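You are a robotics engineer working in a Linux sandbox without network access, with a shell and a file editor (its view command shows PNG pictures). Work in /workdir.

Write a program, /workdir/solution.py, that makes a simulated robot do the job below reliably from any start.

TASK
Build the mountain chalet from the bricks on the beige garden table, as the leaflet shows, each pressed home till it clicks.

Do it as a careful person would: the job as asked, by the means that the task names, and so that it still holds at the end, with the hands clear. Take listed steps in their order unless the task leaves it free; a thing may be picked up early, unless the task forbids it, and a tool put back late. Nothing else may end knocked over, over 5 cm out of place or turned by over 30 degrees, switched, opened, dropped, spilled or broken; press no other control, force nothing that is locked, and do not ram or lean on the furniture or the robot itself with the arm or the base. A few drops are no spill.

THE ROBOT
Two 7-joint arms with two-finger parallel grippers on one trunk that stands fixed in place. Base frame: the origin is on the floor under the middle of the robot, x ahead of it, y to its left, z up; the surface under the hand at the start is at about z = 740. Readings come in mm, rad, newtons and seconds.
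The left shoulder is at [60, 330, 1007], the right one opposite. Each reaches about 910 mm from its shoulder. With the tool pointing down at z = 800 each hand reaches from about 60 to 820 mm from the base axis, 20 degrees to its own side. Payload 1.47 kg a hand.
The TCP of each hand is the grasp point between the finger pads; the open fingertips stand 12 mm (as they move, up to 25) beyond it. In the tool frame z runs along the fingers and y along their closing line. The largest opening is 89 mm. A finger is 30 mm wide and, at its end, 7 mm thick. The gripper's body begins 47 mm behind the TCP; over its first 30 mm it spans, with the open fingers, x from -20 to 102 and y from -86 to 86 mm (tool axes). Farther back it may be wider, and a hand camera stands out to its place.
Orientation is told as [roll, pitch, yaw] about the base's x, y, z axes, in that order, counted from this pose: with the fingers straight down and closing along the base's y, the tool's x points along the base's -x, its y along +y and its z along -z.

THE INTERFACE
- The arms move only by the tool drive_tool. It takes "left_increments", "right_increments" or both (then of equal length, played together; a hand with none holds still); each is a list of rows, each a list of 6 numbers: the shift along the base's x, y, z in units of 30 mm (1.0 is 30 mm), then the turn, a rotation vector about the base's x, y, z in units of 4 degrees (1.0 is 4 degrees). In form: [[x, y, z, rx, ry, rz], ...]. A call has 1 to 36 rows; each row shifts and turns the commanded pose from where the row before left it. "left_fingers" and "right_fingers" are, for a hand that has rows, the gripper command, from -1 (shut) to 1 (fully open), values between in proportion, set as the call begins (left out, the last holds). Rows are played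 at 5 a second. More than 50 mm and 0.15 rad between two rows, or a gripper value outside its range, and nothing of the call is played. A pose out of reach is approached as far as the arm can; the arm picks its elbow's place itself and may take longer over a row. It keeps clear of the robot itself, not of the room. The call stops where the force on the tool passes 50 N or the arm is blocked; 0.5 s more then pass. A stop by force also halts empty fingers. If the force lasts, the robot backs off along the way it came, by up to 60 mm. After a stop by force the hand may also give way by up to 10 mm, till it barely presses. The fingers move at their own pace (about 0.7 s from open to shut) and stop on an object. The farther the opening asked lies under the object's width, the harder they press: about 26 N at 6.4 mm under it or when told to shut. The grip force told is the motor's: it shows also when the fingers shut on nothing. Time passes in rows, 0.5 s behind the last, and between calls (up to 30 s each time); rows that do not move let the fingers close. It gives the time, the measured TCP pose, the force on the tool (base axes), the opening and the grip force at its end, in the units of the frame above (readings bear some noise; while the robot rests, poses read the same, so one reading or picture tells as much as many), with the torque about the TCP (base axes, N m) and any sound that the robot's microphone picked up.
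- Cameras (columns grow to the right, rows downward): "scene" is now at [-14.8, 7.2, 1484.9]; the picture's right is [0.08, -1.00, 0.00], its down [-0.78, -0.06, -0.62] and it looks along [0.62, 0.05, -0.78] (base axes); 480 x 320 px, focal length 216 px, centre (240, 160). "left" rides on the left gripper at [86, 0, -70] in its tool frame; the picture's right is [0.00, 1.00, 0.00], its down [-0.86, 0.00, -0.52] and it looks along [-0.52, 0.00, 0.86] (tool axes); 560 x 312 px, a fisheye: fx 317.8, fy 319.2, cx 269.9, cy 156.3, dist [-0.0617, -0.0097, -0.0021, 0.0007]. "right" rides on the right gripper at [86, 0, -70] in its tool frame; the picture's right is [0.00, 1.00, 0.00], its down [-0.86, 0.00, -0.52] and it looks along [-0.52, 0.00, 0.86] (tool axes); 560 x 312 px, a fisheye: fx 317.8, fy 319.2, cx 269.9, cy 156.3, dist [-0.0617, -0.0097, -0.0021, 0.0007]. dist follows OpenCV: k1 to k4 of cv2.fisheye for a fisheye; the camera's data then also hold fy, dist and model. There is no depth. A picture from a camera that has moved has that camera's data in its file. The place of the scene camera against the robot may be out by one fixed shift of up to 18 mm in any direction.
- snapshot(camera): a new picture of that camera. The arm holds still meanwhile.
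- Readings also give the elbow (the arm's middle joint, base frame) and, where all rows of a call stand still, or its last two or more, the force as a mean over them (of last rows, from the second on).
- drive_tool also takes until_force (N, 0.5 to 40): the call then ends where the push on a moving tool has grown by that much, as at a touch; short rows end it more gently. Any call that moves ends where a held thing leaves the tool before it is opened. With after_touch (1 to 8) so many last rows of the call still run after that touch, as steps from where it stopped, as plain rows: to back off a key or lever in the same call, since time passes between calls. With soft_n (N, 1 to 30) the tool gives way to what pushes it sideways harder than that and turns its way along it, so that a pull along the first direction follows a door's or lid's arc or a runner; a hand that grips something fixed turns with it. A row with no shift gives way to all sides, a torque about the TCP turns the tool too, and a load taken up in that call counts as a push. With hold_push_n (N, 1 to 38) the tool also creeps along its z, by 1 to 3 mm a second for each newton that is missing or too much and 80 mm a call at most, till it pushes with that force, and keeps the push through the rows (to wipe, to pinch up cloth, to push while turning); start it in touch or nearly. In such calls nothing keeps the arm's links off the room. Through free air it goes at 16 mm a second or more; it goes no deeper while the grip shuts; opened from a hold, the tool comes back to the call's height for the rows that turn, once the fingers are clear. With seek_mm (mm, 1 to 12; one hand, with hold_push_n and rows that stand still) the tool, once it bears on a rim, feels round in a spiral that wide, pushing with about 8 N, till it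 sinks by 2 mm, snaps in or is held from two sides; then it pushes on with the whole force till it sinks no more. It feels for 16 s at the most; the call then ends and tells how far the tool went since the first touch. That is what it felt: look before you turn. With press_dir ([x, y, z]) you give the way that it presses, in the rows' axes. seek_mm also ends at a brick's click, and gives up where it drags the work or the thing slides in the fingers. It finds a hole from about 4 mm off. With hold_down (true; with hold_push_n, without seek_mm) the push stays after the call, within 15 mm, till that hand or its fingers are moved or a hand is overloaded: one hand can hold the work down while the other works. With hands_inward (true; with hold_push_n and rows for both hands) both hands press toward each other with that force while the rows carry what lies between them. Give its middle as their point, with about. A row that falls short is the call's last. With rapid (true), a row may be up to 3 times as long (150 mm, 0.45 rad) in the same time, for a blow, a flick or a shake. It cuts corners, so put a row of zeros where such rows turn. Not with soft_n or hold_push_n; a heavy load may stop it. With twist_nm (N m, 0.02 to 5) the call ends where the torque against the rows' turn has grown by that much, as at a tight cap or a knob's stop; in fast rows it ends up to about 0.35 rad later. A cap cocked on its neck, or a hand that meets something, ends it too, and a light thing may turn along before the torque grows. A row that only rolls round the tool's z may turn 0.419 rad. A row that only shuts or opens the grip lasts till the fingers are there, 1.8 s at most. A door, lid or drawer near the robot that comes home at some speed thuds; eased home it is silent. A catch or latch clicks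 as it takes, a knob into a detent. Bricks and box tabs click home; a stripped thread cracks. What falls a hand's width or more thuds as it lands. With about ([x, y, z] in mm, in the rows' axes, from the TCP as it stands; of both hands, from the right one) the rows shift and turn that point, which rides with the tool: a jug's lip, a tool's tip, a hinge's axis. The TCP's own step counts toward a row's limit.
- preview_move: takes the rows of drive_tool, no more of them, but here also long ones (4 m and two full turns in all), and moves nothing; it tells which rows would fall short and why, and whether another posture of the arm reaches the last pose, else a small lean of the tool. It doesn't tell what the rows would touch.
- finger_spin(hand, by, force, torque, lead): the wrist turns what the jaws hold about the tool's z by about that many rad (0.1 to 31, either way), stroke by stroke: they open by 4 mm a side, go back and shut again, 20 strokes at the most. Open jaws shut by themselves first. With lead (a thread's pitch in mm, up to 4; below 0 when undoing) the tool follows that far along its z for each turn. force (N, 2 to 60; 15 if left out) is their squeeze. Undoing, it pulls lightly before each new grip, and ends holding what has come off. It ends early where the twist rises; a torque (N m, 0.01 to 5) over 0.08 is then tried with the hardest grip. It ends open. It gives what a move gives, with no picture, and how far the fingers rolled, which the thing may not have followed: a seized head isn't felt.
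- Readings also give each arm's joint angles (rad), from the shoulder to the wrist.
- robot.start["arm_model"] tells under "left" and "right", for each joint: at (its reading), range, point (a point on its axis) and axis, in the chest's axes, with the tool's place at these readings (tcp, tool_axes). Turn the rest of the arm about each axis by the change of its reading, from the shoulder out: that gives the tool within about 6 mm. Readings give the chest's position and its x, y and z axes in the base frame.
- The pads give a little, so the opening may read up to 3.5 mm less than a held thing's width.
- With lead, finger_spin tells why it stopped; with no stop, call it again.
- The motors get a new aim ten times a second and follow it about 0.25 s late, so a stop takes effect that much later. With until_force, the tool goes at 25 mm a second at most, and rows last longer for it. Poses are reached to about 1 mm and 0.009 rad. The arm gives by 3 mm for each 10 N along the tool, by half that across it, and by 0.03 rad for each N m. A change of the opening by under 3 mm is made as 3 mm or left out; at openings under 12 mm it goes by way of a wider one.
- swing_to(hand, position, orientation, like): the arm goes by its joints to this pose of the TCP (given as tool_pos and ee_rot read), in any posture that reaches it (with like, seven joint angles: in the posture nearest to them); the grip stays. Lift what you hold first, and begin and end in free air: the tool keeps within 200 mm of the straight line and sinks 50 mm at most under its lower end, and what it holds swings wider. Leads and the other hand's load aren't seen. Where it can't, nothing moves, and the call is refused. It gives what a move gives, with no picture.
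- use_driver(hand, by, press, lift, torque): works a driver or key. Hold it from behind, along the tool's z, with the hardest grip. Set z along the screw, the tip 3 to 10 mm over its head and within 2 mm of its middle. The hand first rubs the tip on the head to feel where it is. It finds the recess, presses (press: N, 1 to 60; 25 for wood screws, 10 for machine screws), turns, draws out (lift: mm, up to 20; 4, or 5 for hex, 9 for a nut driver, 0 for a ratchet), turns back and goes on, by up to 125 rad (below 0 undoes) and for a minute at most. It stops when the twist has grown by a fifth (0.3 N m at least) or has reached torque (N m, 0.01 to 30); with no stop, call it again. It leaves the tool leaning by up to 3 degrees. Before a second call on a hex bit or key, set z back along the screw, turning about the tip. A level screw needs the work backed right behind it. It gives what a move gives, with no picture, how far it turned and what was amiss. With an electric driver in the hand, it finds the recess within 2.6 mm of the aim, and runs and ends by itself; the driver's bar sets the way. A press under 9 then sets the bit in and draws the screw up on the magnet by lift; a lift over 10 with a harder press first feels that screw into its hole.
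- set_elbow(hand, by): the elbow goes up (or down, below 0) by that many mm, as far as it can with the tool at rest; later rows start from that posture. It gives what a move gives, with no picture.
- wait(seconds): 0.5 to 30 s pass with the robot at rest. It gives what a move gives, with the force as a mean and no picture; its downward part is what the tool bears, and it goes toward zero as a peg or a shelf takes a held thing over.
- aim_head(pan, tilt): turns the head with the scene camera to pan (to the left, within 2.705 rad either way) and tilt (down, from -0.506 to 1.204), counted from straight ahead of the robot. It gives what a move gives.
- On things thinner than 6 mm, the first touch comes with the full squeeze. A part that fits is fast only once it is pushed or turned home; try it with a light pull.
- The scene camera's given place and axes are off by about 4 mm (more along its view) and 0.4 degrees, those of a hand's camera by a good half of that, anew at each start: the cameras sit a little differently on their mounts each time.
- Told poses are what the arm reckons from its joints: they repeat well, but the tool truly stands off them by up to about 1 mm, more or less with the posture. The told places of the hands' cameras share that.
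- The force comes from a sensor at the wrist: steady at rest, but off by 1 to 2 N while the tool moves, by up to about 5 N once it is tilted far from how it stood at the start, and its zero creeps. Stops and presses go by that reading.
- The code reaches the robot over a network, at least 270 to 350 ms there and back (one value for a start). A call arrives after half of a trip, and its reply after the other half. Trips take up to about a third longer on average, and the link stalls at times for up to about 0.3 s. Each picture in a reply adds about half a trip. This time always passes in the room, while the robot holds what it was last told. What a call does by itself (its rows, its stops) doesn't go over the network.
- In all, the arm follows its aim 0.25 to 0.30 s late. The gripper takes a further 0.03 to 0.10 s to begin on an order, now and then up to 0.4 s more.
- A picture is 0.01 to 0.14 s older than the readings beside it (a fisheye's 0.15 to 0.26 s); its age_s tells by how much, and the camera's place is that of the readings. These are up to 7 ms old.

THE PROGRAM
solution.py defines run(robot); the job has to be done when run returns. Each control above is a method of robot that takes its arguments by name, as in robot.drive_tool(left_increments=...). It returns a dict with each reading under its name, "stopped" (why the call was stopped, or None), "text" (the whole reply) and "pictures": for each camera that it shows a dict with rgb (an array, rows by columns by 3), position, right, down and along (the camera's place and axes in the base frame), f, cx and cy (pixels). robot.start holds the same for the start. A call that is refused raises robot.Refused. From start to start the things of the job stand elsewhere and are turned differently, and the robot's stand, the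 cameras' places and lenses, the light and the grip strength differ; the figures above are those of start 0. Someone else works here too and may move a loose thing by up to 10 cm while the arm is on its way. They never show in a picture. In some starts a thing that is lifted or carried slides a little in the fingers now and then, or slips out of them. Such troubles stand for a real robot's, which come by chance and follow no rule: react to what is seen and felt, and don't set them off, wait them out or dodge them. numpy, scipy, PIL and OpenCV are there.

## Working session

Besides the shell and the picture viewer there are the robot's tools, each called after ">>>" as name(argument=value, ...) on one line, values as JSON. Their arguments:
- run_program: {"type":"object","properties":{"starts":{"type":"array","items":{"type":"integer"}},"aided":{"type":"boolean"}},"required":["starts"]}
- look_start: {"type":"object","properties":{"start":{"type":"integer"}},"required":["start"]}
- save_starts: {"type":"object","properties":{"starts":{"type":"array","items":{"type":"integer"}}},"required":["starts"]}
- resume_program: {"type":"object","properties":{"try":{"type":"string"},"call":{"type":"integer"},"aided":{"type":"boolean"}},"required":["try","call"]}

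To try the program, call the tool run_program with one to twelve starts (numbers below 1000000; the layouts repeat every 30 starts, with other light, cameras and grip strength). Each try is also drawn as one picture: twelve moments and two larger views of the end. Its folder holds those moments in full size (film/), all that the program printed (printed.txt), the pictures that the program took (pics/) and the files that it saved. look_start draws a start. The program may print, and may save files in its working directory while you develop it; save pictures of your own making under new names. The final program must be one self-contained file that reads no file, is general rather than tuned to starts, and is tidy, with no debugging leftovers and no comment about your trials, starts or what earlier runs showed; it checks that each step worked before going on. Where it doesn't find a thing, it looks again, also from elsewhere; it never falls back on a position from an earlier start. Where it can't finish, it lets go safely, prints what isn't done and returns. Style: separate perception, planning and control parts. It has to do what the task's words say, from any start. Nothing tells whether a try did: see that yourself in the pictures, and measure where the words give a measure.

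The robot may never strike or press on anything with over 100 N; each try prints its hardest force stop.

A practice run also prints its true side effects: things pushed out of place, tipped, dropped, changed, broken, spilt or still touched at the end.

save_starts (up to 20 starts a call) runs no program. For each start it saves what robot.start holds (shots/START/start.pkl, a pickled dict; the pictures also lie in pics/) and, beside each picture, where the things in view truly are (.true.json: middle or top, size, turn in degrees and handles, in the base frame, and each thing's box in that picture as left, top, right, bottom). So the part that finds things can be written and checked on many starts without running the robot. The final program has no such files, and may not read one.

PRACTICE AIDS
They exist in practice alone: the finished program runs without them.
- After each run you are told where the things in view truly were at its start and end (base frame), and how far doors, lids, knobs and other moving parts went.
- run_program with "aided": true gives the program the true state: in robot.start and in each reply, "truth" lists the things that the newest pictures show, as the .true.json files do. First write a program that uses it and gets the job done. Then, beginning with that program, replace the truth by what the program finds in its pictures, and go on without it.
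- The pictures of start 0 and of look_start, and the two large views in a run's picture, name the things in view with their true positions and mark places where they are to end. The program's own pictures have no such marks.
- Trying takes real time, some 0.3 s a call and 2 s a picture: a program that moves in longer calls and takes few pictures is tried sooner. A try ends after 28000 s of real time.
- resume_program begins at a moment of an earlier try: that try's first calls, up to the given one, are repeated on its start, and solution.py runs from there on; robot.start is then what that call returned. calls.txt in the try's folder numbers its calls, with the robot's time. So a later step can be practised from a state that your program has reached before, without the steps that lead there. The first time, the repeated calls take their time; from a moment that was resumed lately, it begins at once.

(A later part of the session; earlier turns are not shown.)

View /workdir/v/p1.png

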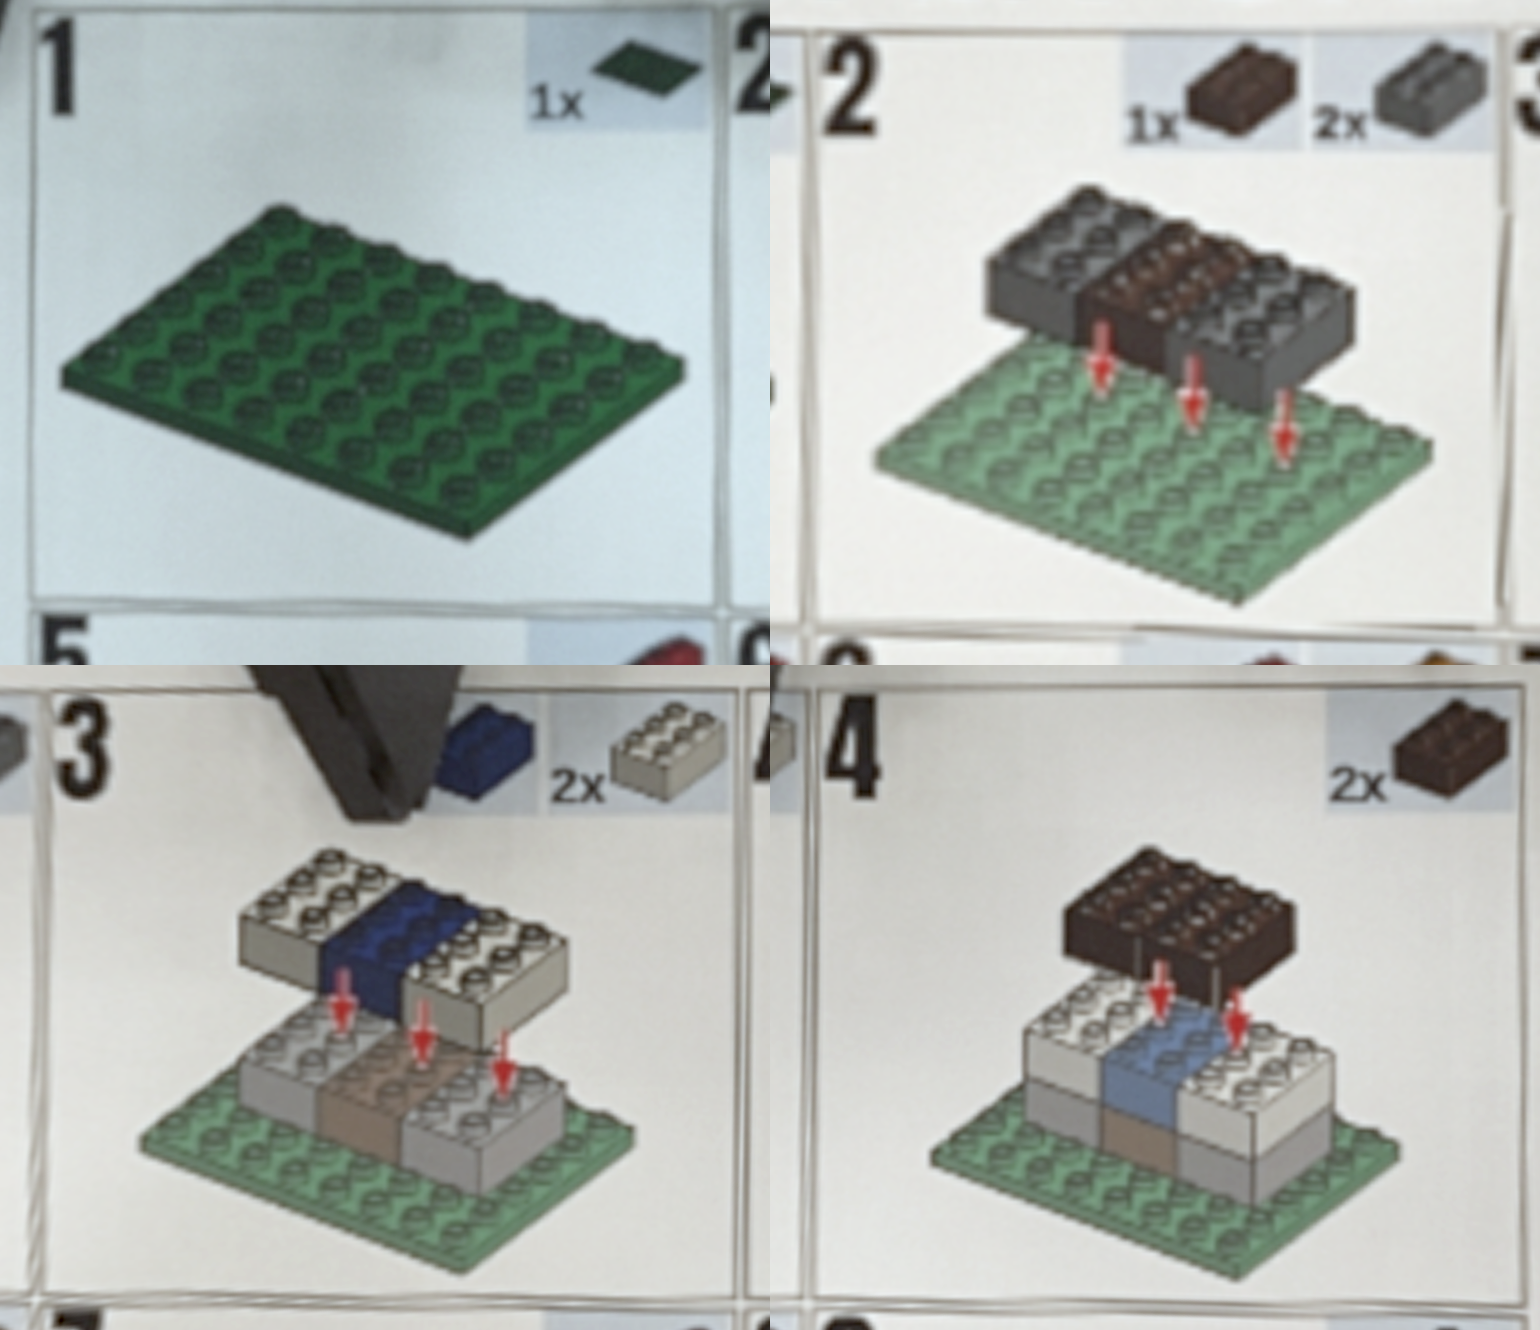

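View /workdir/v/p2.png

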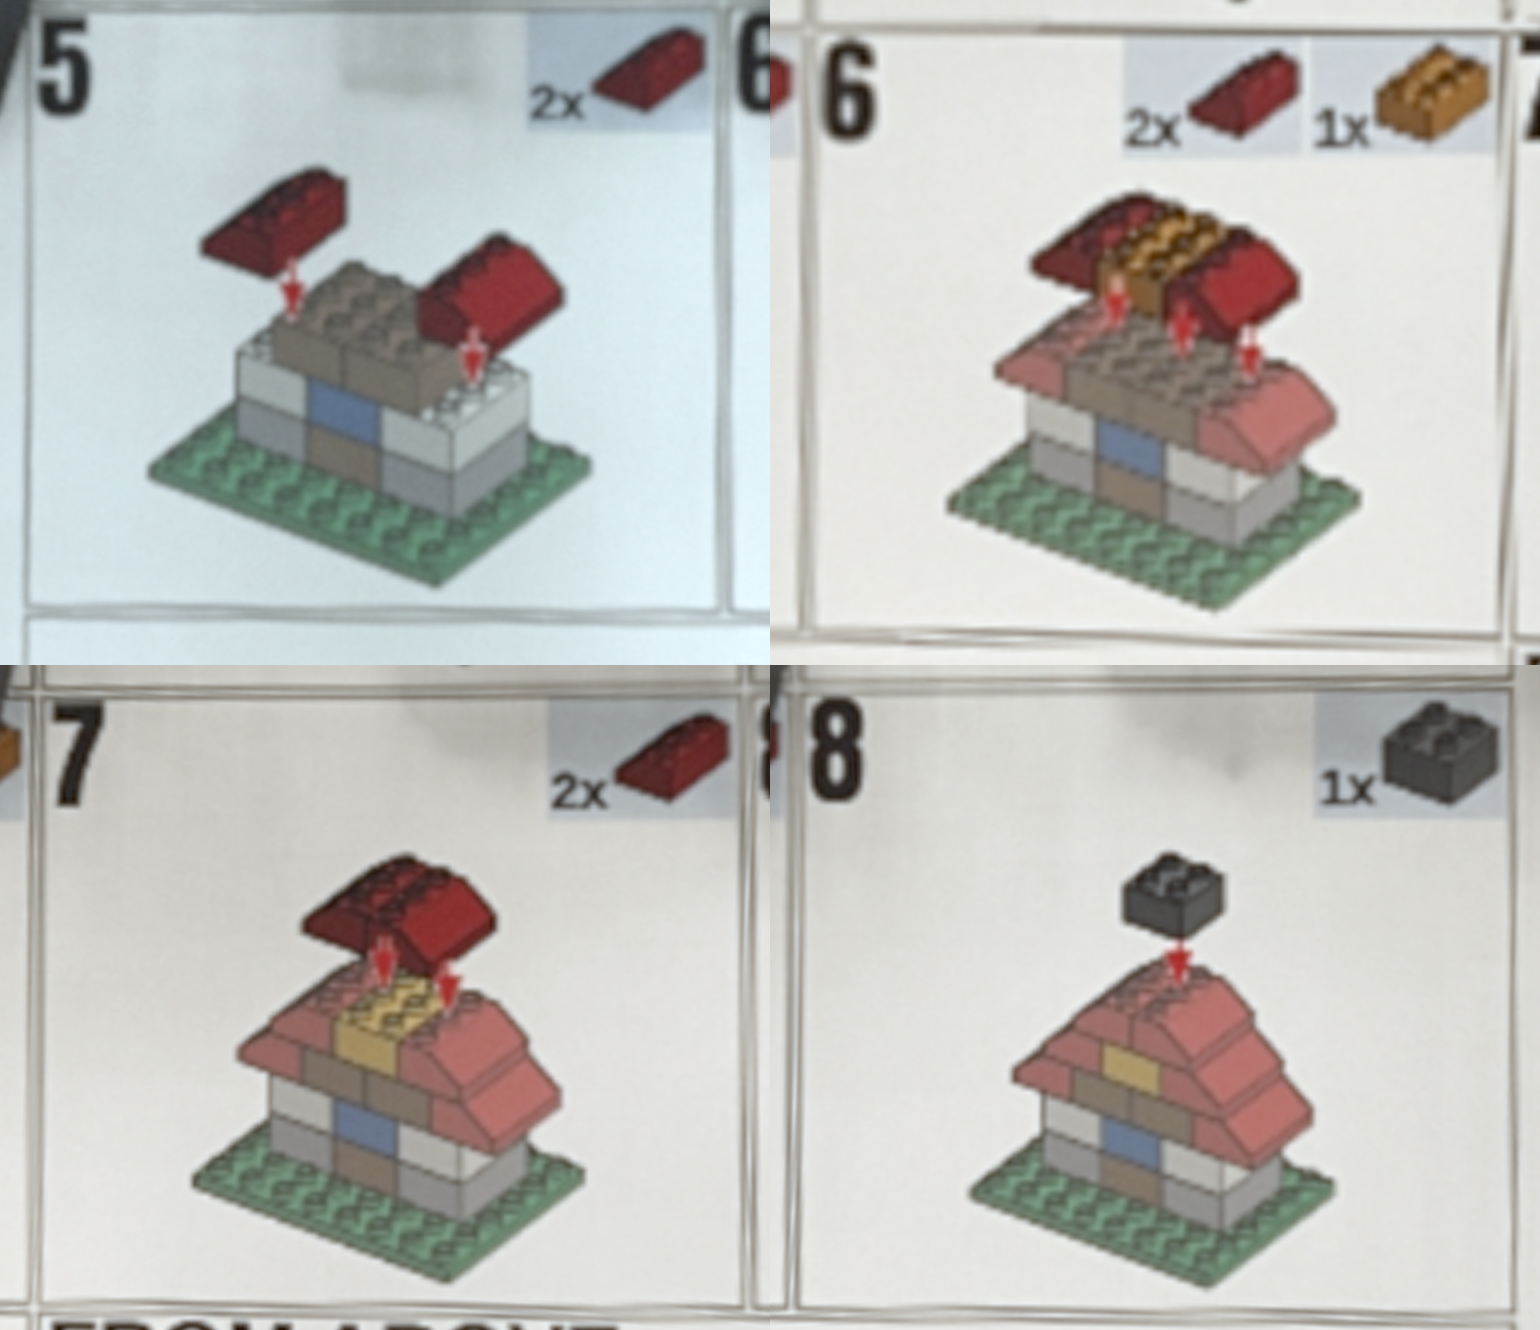

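View /workdir/v/p3.png

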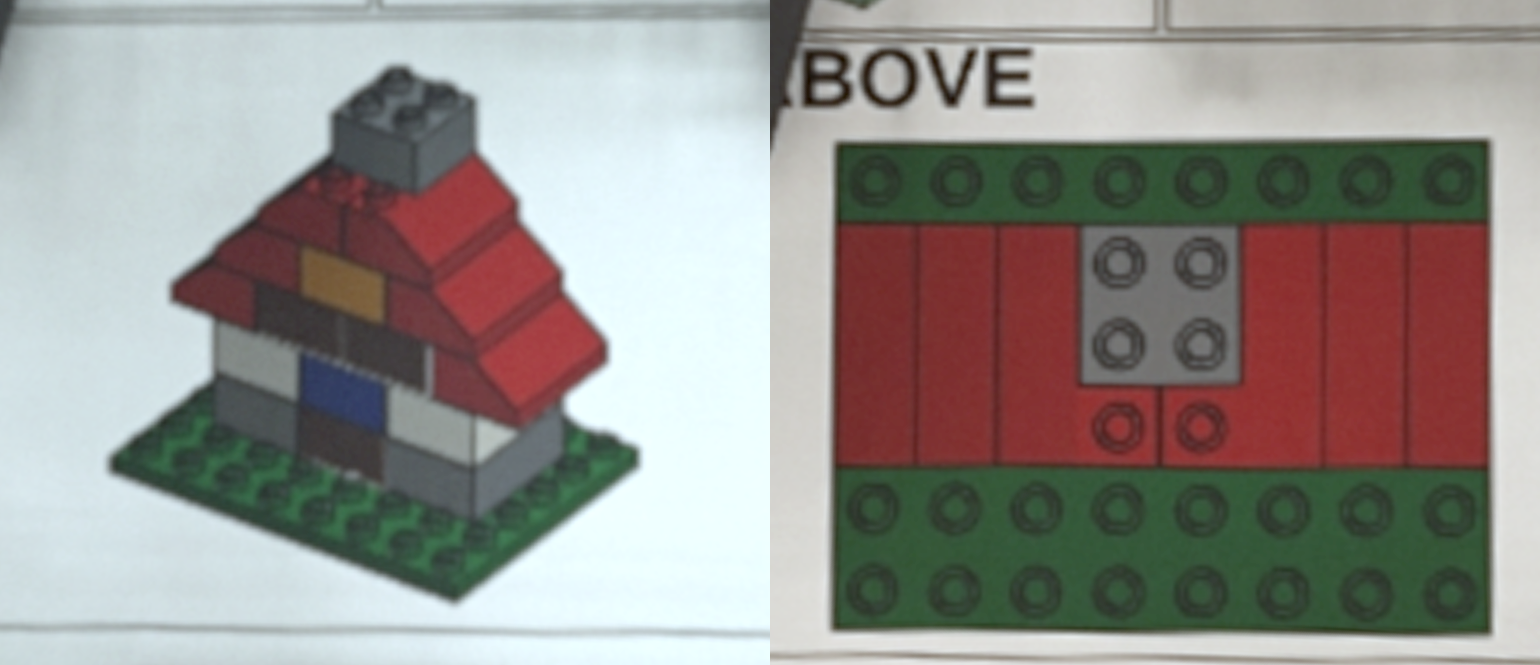

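View /workdir/v/b.png

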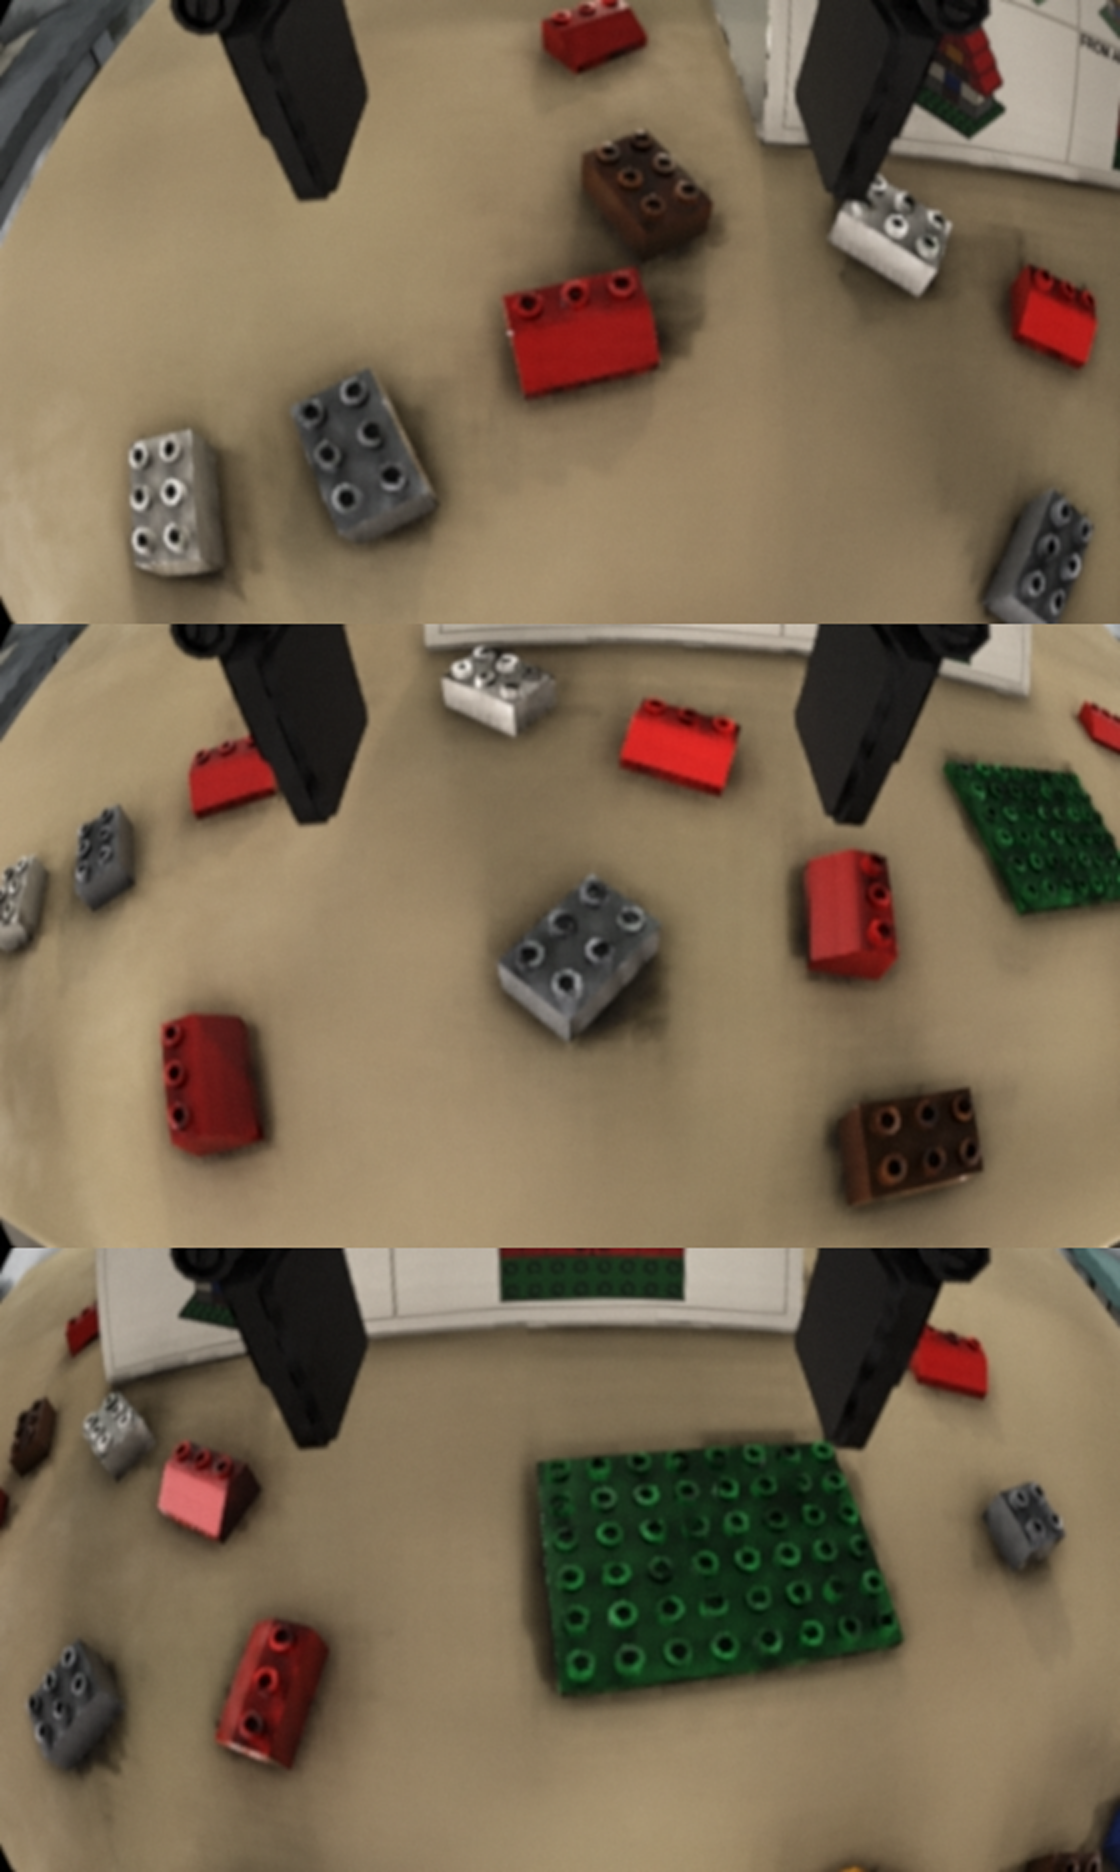

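View /workdir/runs/005_start0/film.png

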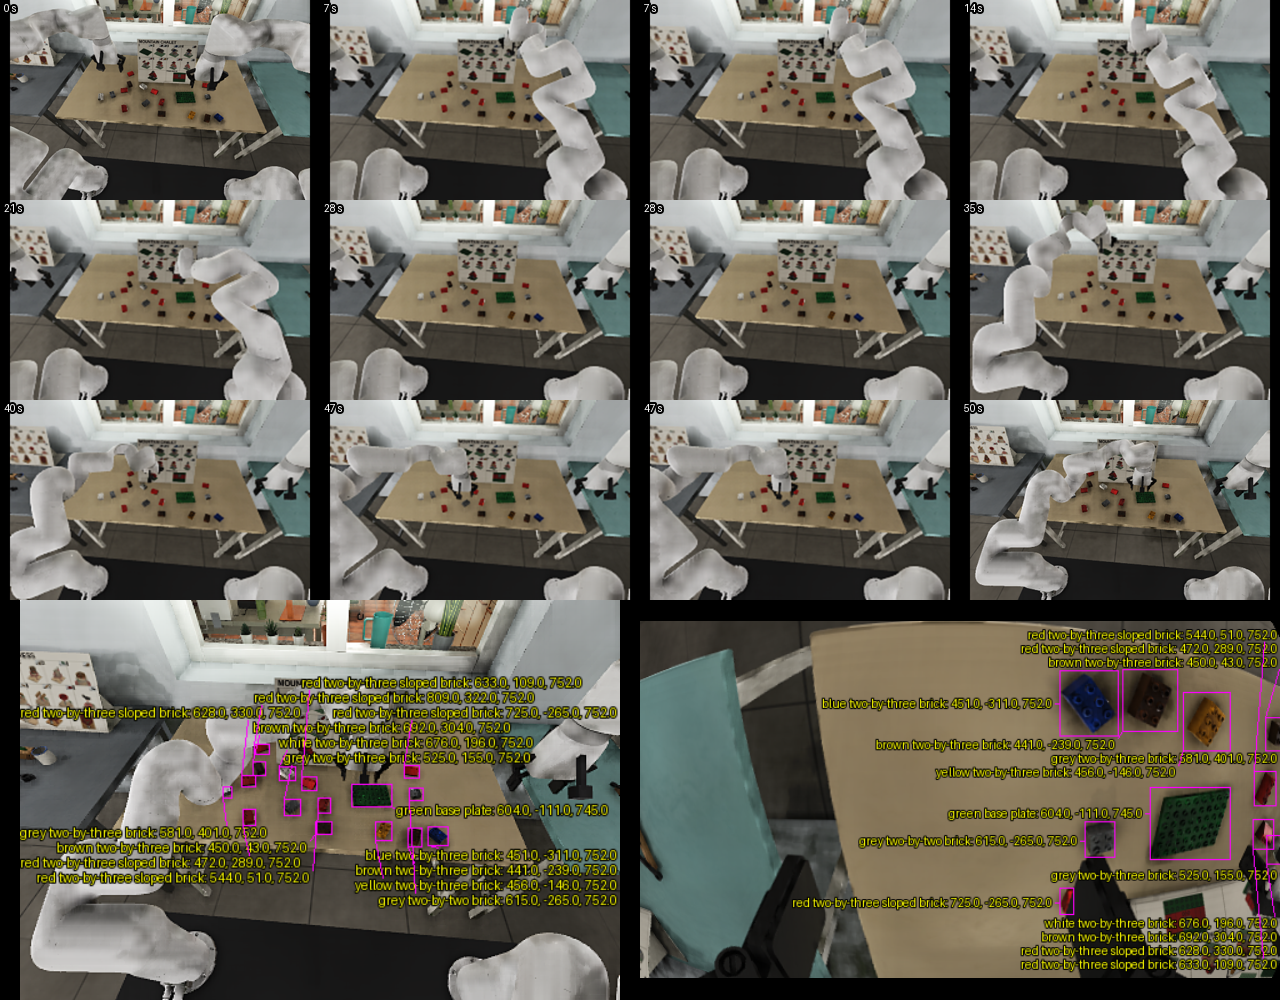

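```bash
cd /workdir
cat > dev/kin.py <<'EOF'
import numpy as np
from scipy.spatial.transform import Rotation as Rot
def rot(ax,a):
    x,y,z=ax;K=np.array([[0,-z,y],[z,0,-x],[-y,x,0]]);return np.eye(3)+np.sin(a)*K+(1-np.cos(a))*K@K
class Kin:
    def __init__(s,start,hand):
        m=start['arm_model'][hand]; s.at=np.array(m['at']); s.rng=np.array(m['range'])
        s.pt=np.array(m['point'])+np.array(start['chest position']); s.ax=np.array(m['axis']); s.ax/=np.linalg.norm(s.ax,axis=1)[:,None]
        s.tcp=np.array(m['tcp'])+np.array(start['chest position']); s.R=np.array(m['tool_axes']).T
    def fk(s,q):
        R=np.eye(3);t=np.zeros(3);P=[];A=[]
        for i in range(7):
            P.append(R@s.pt[i]+t);A.append(R@s.ax[i])
            r=rot(s.ax[i],q[i]-s.at[i]); t=t+R@(s.pt[i]-r@s.pt[i]);R=R@r
        return R@s.tcp+t,R@s.R,np.array(P),np.array(A)
EOF
python3 -c "
import sys;sys.path.insert(0,'dev')
from kin import *;import pickle,json
np.set_printoptions(precision=2,suppress=True,linewidth=150)
d=pickle.load(open('shots/0/start.pkl','rb'))
for h in('left','right'):
    k=Kin(d,h);p,R,P,A=k.fk(np.zeros(7));print(p,R,P,A,sep='\n')
for s in range(30):
    d=pickle.load(open(f'shots/{s}/start.pkl','rb'))
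    th={}
    for c in ['scene','left','right']:
        for t in json.load(open(f'shots/{s}/pics/000_{c}.true.json'))['things']: th[(t['name'],tuple(t['centre']))]=t
    T=list(th.values());p=T[0];B=np.array([t['centre'][:2] for t in T[1:]])
    SL=np.array([60,330]);SR=np.array([60,-330])
    c=np.array(p['centre'][:2]);a=np.radians(p['yaw']);u=np.array([np.cos(a),np.sin(a)])
    e=np.array([c+48*u,c-48*u])
    db=np.minimum(np.linalg.norm(B-SL,axis=1),np.linalg.norm(B-SR,axis=1))
    D=np.linalg.norm(B[:,None]-B[None],axis=2)+np.eye(len(B))*999
    print(s,c,p['yaw'],'L',np.linalg.norm(e-SL,axis=1).max().round(),'R',np.linalg.norm(e-SR,axis=1).max().round(),'far',np.sort(db)[-3:].round(),'min',D.min().round(),np.linalg.norm(B-c,axis=1).min().round(),d['chest position'],d['left_joint angles'][6],d['right_joint angles'][6],p['foot_top_z'], d['pictures']['left']['f'],d['pictures']['left']['cx'],d['pictures']['left']['cy'])
"
```

```text
[ -41.12  329.97 1889.16]
[[-1.  0. -0.]
 [-0. -1. -0.]
 [-0. -0.  1.]]
[[  60.    329.9  1006.9 ]
 [  60.    329.9  1006.9 ]
 [  59.98  329.9  1299.94]
 [ 112.46  329.87 1299.86]
 [  34.92  329.86 1642.4 ]
 [  34.92  329.86 1642.4 ]
 [ -41.06  329.9  1739.36]]
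[[ 0.  0. -1.]
 [-0.  1.  0.]
 [ 0.  0. -1.]
 [-0.  1.  0.]
 [ 0.  0. -1.]
 [-0.  1.  0.]
 [ 0.  0. -1.]]
[ -41.15 -330.23 1889.2 ]
[[-1. -0. -0.]
 [ 0. -1. -0.]
 [-0. -0.  1.]]
[[  60.   -330.1  1006.9 ]
 [  60.   -330.1  1006.9 ]
 [  59.95 -330.15 1299.9 ]
 [ 112.39 -330.12 1299.87]
 [  34.82 -330.14 1642.4 ]
 [  34.82 -330.14 1642.4 ]
 [ -41.14 -330.14 1739.4 ]]
[[ 0.  0.  1.]
 [ 0.  1.  0.]
 [-0. -0.  1.]
 [ 0.  1.  0.]
 [ 0. -0.  1.]
 [ 0.  1.  0.]
 [-0. -0.  1.]]
0 [ 604. -111.] 97.0 L 736.0 R 601.0 far [633. 668. 749.] min 69.0 152.0 [0.0, -0.1, 1006.9] -2.608 -2.475 [740.0, 751.0] 317.8 269.9 156.3
1 [553. -91.] -103.0 L 672.0 R 579.0 far [693. 712. 723.] min 59.0 115.0 [0.1, 0.1, 1007.1] -2.651 -2.63 [740.0, 751.0] 317.8 269.9 156.3
2 [639. -41.] 100.0 L 721.0 R 662.0 far [633. 714. 724.] min 77.0 128.0 [0.0, -0.1, 1007.0] -2.332 -2.457 [740.0, 751.0] 317.8 269.9 156.3
3 [ 505. -211.] -126.0 L 714.0 R 499.0 far [702. 720. 729.] min 63.0 133.0 [0.0, -0.2, 1006.9] -2.644 -2.379 [740.0, 751.0] 317.8 269.9 156.3
4 [522.  -9.] -157.0 L 599.0 R 610.0 far [715. 722. 731.] min 72.0 149.0 [-0.0, 0.1, 1007.1] -2.515 -2.459 [740.0, 751.0] 317.8 269.9 156.3
5 [633.  57.] 160.0 L 683.0 R 721.0 far [667. 675. 748.] min 64.0 119.0 [0.1, -0.1, 1007.0] 2.908 -2.436 [740.0, 751.0] 317.8 269.9 156.3
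6 [695.   4.] 58.0 L 719.0 R 759.0 far [731. 751. 757.] min 62.0 146.0 [0.1, 0.1, 1006.9] 2.73 -2.529 [740.0, 751.0] 317.8 269.9 156.3
7 [719. 129.] -94.0 L 701.0 R 834.0 far [759. 785. 800.] min 73.0 114.0 [0.0, -0.1, 1006.9] -2.768 -2.456 [740.0, 751.0] 317.8 269.9 156.3
8 [ 518. -104.] 84.0 L 661.0 R 538.0 far [710. 723. 756.] min 73.0 126.0 [-0.1, 0.1, 1007.2] 2.747 -2.464 [740.0, 751.0] 317.8 269.9 156.3
9 [652. -95.] -101.0 L 750.0 R 664.0 far [614. 686. 747.] min 77.0 143.0 [0.1, 0.1, 1007.1] -2.417 -2.44 [740.0, 751.0] 317.8 269.9 156.3
10 [634. 167.] 130.0 L 637.0 R 762.0 far [653. 666. 684.] min 73.0 137.0 [0.0, -0.0, 1007.0] 2.805 -2.428 [740.0, 751.0] 317.8 269.9 156.3
11 [639. -30.] -12.0 L 727.0 R 690.0 far [662. 700. 757.] min 73.0 147.0 [0.1, -0.0, 1006.9] -2.531 -2.63 [740.0, 751.0] 317.8 269.9 156.3
12 [619. 119.] -88.0 L 618.0 R 747.0 far [618. 639. 667.] min 66.0 128.0 [-0.2, -0.1, 1006.9] 2.576 -2.417 [740.0, 751.0] 317.8 269.9 156.3
13 [634. -18.] 9.0 L 709.0 R 699.0 far [695. 720. 765.] min 80.0 145.0 [0.0, -0.0, 1007.2] -2.71 -2.468 [740.0, 751.0] 317.8 269.9 156.3
14 [602.  88.] -2.0 L 638.0 R 722.0 far [597. 681. 709.] min 71.0 102.0 [-0.1, 0.0, 1007.0] -2.747 -2.443 [740.0, 751.0] 317.8 269.9 156.3
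15 [677.  64.] 1.0 L 716.0 R 773.0 far [715. 720. 744.] min 70.0 127.0 [-0.0, 0.0, 1007.0] 2.756 -2.442 [740.0, 751.0] 317.8 269.9 156.3
16 [655.  21.] 145.0 L 718.0 R 712.0 far [595. 674. 691.] min 73.0 151.0 [0.1, -0.2, 1006.9] 2.609 -2.522 [740.0, 751.0] 317.8 269.9 156.3
17 [670. 147.] 1.0 L 683.0 R 813.0 far [611. 621. 676.] min 68.0 127.0 [0.0, 0.0, 1007.2] 2.62 -2.337 [740.0, 751.0] 317.8 269.9 156.3
18 [605. -15.] -156.0 L 673.0 R 677.0 far [637. 646. 740.] min 75.0 130.0 [-0.1, -0.0, 1007.2] -2.801 -2.466 [740.0, 751.0] 317.8 269.9 156.3
19 [642. -84.] -1.0 L 754.0 R 676.0 far [659. 697. 749.] min 71.0 129.0 [0.2, -0.0, 1007.0] -2.494 -2.484 [740.0, 751.0] 317.8 269.9 156.3
20 [518.  38.] -145.0 L 563.0 R 635.0 far [683. 698. 713.] min 79.0 151.0 [0.1, 0.0, 1007.0] 2.587 -2.585 [740.0, 751.0] 317.8 269.9 156.3
21 [574. -20.] -131.0 L 629.0 R 646.0 far [702. 740. 741.] min 70.0 136.0 [-0.0, -0.1, 1007.0] -2.756 -2.618 [740.0, 751.0] 317.8 269.9 156.3
22 [585. -91.] 82.0 L 699.0 R 604.0 far [639. 658. 706.] min 80.0 132.0 [-0.2, -0.1, 1006.9] -2.648 -2.475 [740.0, 751.0] 317.8 269.9 156.3
23 [669.  69.] -88.0 L 684.0 R 754.0 far [695. 733. 750.] min 71.0 91.0 [-0.1, -0.1, 1007.0] -2.733 -2.539 [740.0, 751.0] 317.8 269.9 156.3
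24 [727.  18.] -70.0 L 771.0 R 760.0 far [685. 707. 838.] min 73.0 126.0 [-0.0, -0.2, 1007.0] 2.89 -2.623 [740.0, 751.0] 317.8 269.9 156.3
25 [673.  56.] 180.0 L 716.0 R 765.0 far [586. 637. 695.] min 58.0 115.0 [0.0, -0.2, 1007.0] -2.581 -2.501 [740.0, 751.0] 317.8 269.9 156.3
26 [688. 125.] 87.0 L 675.0 R 807.0 far [651. 681. 818.] min 66.0 118.0 [0.1, 0.2, 1006.9] 2.834 -2.608 [740.0, 751.0] 317.8 269.9 156.3
27 [ 500. -147.] -151.0 L 662.0 R 524.0 far [658. 669. 691.] min 75.0 139.0 [0.1, 0.2, 1006.9] -2.683 -2.429 [740.0, 751.0] 317.8 269.9 156.3
28 [584. 148.] 86.0 L 569.0 R 745.0 far [614. 643. 678.] min 78.0 113.0 [-0.0, 0.0, 1007.0] -2.611 -2.63 [740.0, 751.0] 317.8 269.9 156.3
29 [698. -24.] 66.0 L 735.0 R 745.0 far [677. 682. 699.] min 76.0 122.0 [-0.2, -0.1, 1006.9] 2.779 -2.447 [740.0, 751.0] 317.8 269.9 156.3
```

```bash
cd /workdir; cat > dev/explore_lib.py <<'EOF'
import numpy as np, pickle, time
from scipy.spatial.transform import Rotation as Rot
np.set_printoptions(precision=2,suppress=True,linewidth=170)
R0 = np.diag([-1.0, 1.0, -1.0])
def rpy2R(rpy): return Rot.from_euler('xyz', rpy).as_matrix() @ R0
def Rz(d): return Rot.from_euler('z',d,degrees=True).as_matrix()
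def Ry(d): return Rot.from_euler('y',d,degrees=True).as_matrix()
PICS=[]
class Arm:
    def __init__(s, robot, hand):
        s.r=robot; s.h=hand; s.last=robot.start
        s.sync(robot.start)
    def sync(s,o):
        s.p=np.array(o[s.h+'_tool_pos'],float); s.R=rpy2R(o[s.h+'_ee_rot'])
    def rows(s,p,R,step=40,astep=0.12):
        d=np.array(p,float)-s.p; rv=Rot.from_matrix(R@s.R.T).as_rotvec()
        n=max(1,int(np.ceil(max(np.linalg.norm(d)/step,np.linalg.norm(rv)/astep))))
        return [list(d/n/30)+list(np.degrees(rv)/n/4)]*n
    def show(s,tag,o):
        h=s.h
        extra=[l for l in o['text'].split('\n') if not l.startswith(('left_','right_','t:','chest','head','left joints','right joints'))]
        print(h[0],tag,o[h+'_tool_pos'],o[h+'_ee_rot'],'F',o[h+'_ft_force'],'T',o[h+'_ft_torque'],'op',o[h+'_opening'],o[h+'_grip_force'],'t',o['t'],o['stopped'] or '',extra or '')
    def drive(s,rows,fingers=None,tag='drive',**kw):
        for i in range(0,len(rows),36):
            a={s.h+'_increments':rows[i:i+36]}
            if fingers is not None: a[s.h+'_fingers']=fingers
            o=s.r.drive_tool(**a,**kw)
        s.last=o; s.show(tag,o); return o
    def go(s,p,R=None,fingers=None,step=40,settle=2,**kw):
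        R=s.R if R is None else R
        o=s.drive(s.rows(p,R,step)+[[0]*6]*settle,fingers,'go %s'%np.round(p,1),**kw)
        s.p=np.array(p,float); s.R=R
        if o['stopped'] or np.linalg.norm(s.p-o[s.h+'_tool_pos'])>6: s.sync(o)
        return o
    def grip(s,f,n=5): return s.drive([[0]*6]*n,f,'grip')
    def snap(s,tag=''):
        o=s.r.snapshot(camera=s.h); p=dict(o['pictures'][s.h]); p['tag']=tag; p['hand']=s.h
        p['tool']=(s.last[s.h+'_tool_pos'],s.last[s.h+'_ee_rot']); p['truth']=o.get('truth'); PICS.append(p); return o
EOF
cat dev/explore_lib.py > solution.py; cat >> solution.py <<'EOF'
def run(robot):
    A=Arm(robot,'right')
    print(robot.start['truth'][:2] if isinstance(robot.start['truth'],list) else robot.start['truth'])
    for d in (30,-30):
        o=robot.preview_move(right_increments=[[0,0,0,0,0,d/4]]*11); print(o)
    o=robot.preview_move(right_increments=[[5,0,-8,0,0,0]]+[[1,0,0,0,0,0]]*8); print(o)
    o=A.go([420,-239,880],R0,fingers=0.4); print(o.keys()); print(o['text']); A.grip(None,2); A.grip(None,2)
    o=A.snap('brown'); print({k:v for k,v in o.items() if k not in('pictures','truth')})
    for d in (30,-30):
        o=robot.preview_move(right_increments=[[0,0,0,0,0,d/4]]*11); print(o)
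    # touch table with half-closed fingers
    A.go([520,-300,800],R0,fingers=0.08)
    o=A.drive([[0,0,-0.1,0,0,0]]*20,until_force=4); print(o['text']); A.sync(o)
    A.go([520,-300,800],R0,fingers=-1)
    o=A.drive([[0,0,-0.1,0,0,0]]*20,until_force=4); A.sync(o)
    A.go([520,-300,800],R0,fingers=0.45)
    o=A.drive([[0,0,-0.1,0,0,0]]*20,until_force=4); A.sync(o)
    A.go([520,-300,800],R0,fingers=1)
    o=A.drive([[0,0,-0.1,0,0,0]]*20,until_force=4); A.sync(o)
    A.go([520,-300,850],R0)
    pickle.dump(PICS,open('pics.pkl','wb'))
EOF
```

```text
(no output)
```

>>> run_program(starts=[0], aided=true)

```text
start 0: the program ran to its end; ended at 31 s after 18 calls; force stops 0; side effects: none; picture: runs/006_start0/film.png
truly, at the start (base frame, mm): green base plate middle [604.0, -111.0, 745.0], turned 97.0 degrees; grey two-by-three brick middle [581.0, 401.0, 752.0], turned 31.0 degrees; brown two-by-three brick middle [450.0, 43.0, 752.0], turned -89.0 degrees; grey two-by-three brick middle [525.0, 155.0, 752.0], turned 139.0 degrees; white two-by-three brick middle [555.0, 476.0, 752.0], turned -164.0 degrees; blue two-by-three brick middle [451.0, -311.0, 752.0], turned 43.0 degrees; white two-by-three brick middle [676.0, 196.0, 752.0], turned -126.0 degrees; brown two-by-three brick middle [692.0, 304.0, 752.0], turned 30.0 degrees; brown two-by-three brick middle [441.0, -239.0, 752.0], turned 164.0 degrees; red two-by-three sloped brick middle [725.0, -265.0, 752.0], turned 173.0 degrees; red two-by-three sloped brick middle [628.0, 330.0, 752.0], turned -166.0 degrees; yellow two-by-three brick middle [456.0, -146.0, 752.0], turned 154.0 degrees; red two-by-three sloped brick middle [472.0, 289.0, 752.0], turned -69.0 degrees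; red two-by-three sloped brick middle [809.0, 322.0, 752.0], turned -143.0 degrees; red two-by-three sloped brick middle [544.0, 51.0, 752.0], turned 79.0 degrees; red two-by-three sloped brick middle [633.0, 109.0, 752.0], turned 158.0 degrees
truly, at the end (base frame, mm): green base plate middle [604.0, -111.0, 745.0], turned 97.0 degrees; grey two-by-three brick middle [581.0, 401.0, 752.0], turned 31.0 degrees; brown two-by-three brick middle [450.0, 43.0, 752.0], turned -89.0 degrees; grey two-by-three brick middle [525.0, 155.0, 752.0], turned 139.0 degrees; white two-by-three brick middle [555.0, 476.0, 752.0], turned -164.0 degrees; blue two-by-three brick middle [451.0, -311.0, 752.0], turned 43.0 degrees; white two-by-three brick middle [676.0, 196.0, 752.0], turned -126.0 degrees; brown two-by-three brick middle [692.0, 304.0, 752.0], turned 30.0 degrees; brown two-by-three brick middle [441.0, -239.0, 752.0], turned 164.0 degrees; red two-by-three sloped brick middle [725.0, -265.0, 752.0], turned 173.0 degrees; red two-by-three sloped brick middle [628.0, 330.0, 752.0], turned -166.0 degrees; yellow two-by-three brick middle [456.0, -146.0, 752.0], turned 154.0 degrees; red two-by-three sloped brick middle [472.0, 289.0, 752.0], turned -69.0 degrees; red two-by-three sloped brick middle [809.0, 322.0, 752.0], turned -143.0 degrees; red two-by-three sloped brick middle [544.0, 51.0, 752.0], turned 79.0 degrees; red two-by-three sloped brick middle [633.0, 109.0, 752.0], turned 158.0 degrees
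488.8, 1241.9]
right_tool_pos: [520.0, -299.3, 763.6]
right_ee_rot: [-0.002, 0.003, 0.0]
right_ft_force: [-0.4, -0.2, 0.5]
right_ft_torque: [0.01, -0.06, 0.0]
right_opening: 48.0
right_grip_force: 0.0
right_joint angles: [2.309, -0.534, -2.255, 2.238, -0.689, 0.672, -2.587]
right_elbow: [210.0, -434.0, 1242.0]
right joints allow a turn about the tool's z of: [5.934, -0.698]
chest position: [0.0, -0.1, 1006.9]
chest axes: [[1.0, 0.0, 0.0], [0.0, 1.0, 0.0], [0.0, 0.0, 1.0]]
head pan, tilt: [0.082, 0.901]
stopped in row 14 (right hand): the force on the tool changed by as much as was asked; the commanded pose now lies on the row's line, as far along as the tool got
r go [ 520 -300  800] [519.8, -300.0, 799.9] [0.0, -0.005, 0.0] F [-0.4, 0.3, 0.2] T [-0.05, -0.05, 0.0] op 0.0 21.1 t 14.3  
r drive [519.8, -299.6, 764.6] [0.0, -0.003, 0.0] F [-0.2, -0.1, 0.3] T [0.0, -0.02, 0.0] op 0.0 20.8 t 17.9 stopped in row 14 (right hand): the force on the tool changed by as much as was asked; the commanded pose now lies on the row's line, as far along as the tool got ["stopped in row 14 (right hand): the force on the tool changed by as much as was asked; the commanded pose now lies on the row's line, as far along as the tool got"]
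r go [ 520 -300  800] [519.6, -300.1, 800.1] [-0.004, 0.005, 0.0] F [-0.2, 0.2, -0.1] T [-0.04, -0.04, 0.0] op 64.0 0.1 t 19.4  
r drive [519.9, -300.4, 760.7] [-0.002, 0.005, 0.0] F [-0.7, -0.4, 1.1] T [0.02, -0.05, 0.01] op 64.0 0.1 t 23.2 stopped in row 15 (right hand): the force on the tool changed by as much as was asked; the commanded pose now lies on the row's line, as far along as the tool got ["stopped in row 15 (right hand): the force on the tool changed by as much as was asked; the commanded pose now lies on the row's line, as far along as the tool got"]
r go [ 520 -300  800] [519.9, -299.6, 799.5] [-0.002, -0.004, 0.0] F [-0.1, 0.0, -0.1] T [0.0, -0.01, 0.0] op 88.8 0.2 t 24.7  
r drive [520.1, -299.8, 752.6] [0.0, -0.004, 0.0] F [-0.3, -0.4, 1.3] T [0.05, -0.01, 0.01] op 88.8 0.1 t 29.2 stopped in row 18 (right hand): the force on the tool changed by as much as was asked; the commanded pose now lies on the row's line, as far along as the tool got ["stopped in row 18 (right hand): the force on the tool changed by as much as was asked; the commanded pose now lies on the row's line, as far along as the tool got"]
r go [ 520 -300  850] [520.0, -300.5, 849.8] [0.005, 0.0, 0.002] F [0.0, 0.0, -0.1] T [0.0, 0.0, 0.0] op 88.8 0.0 t 31.1
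```

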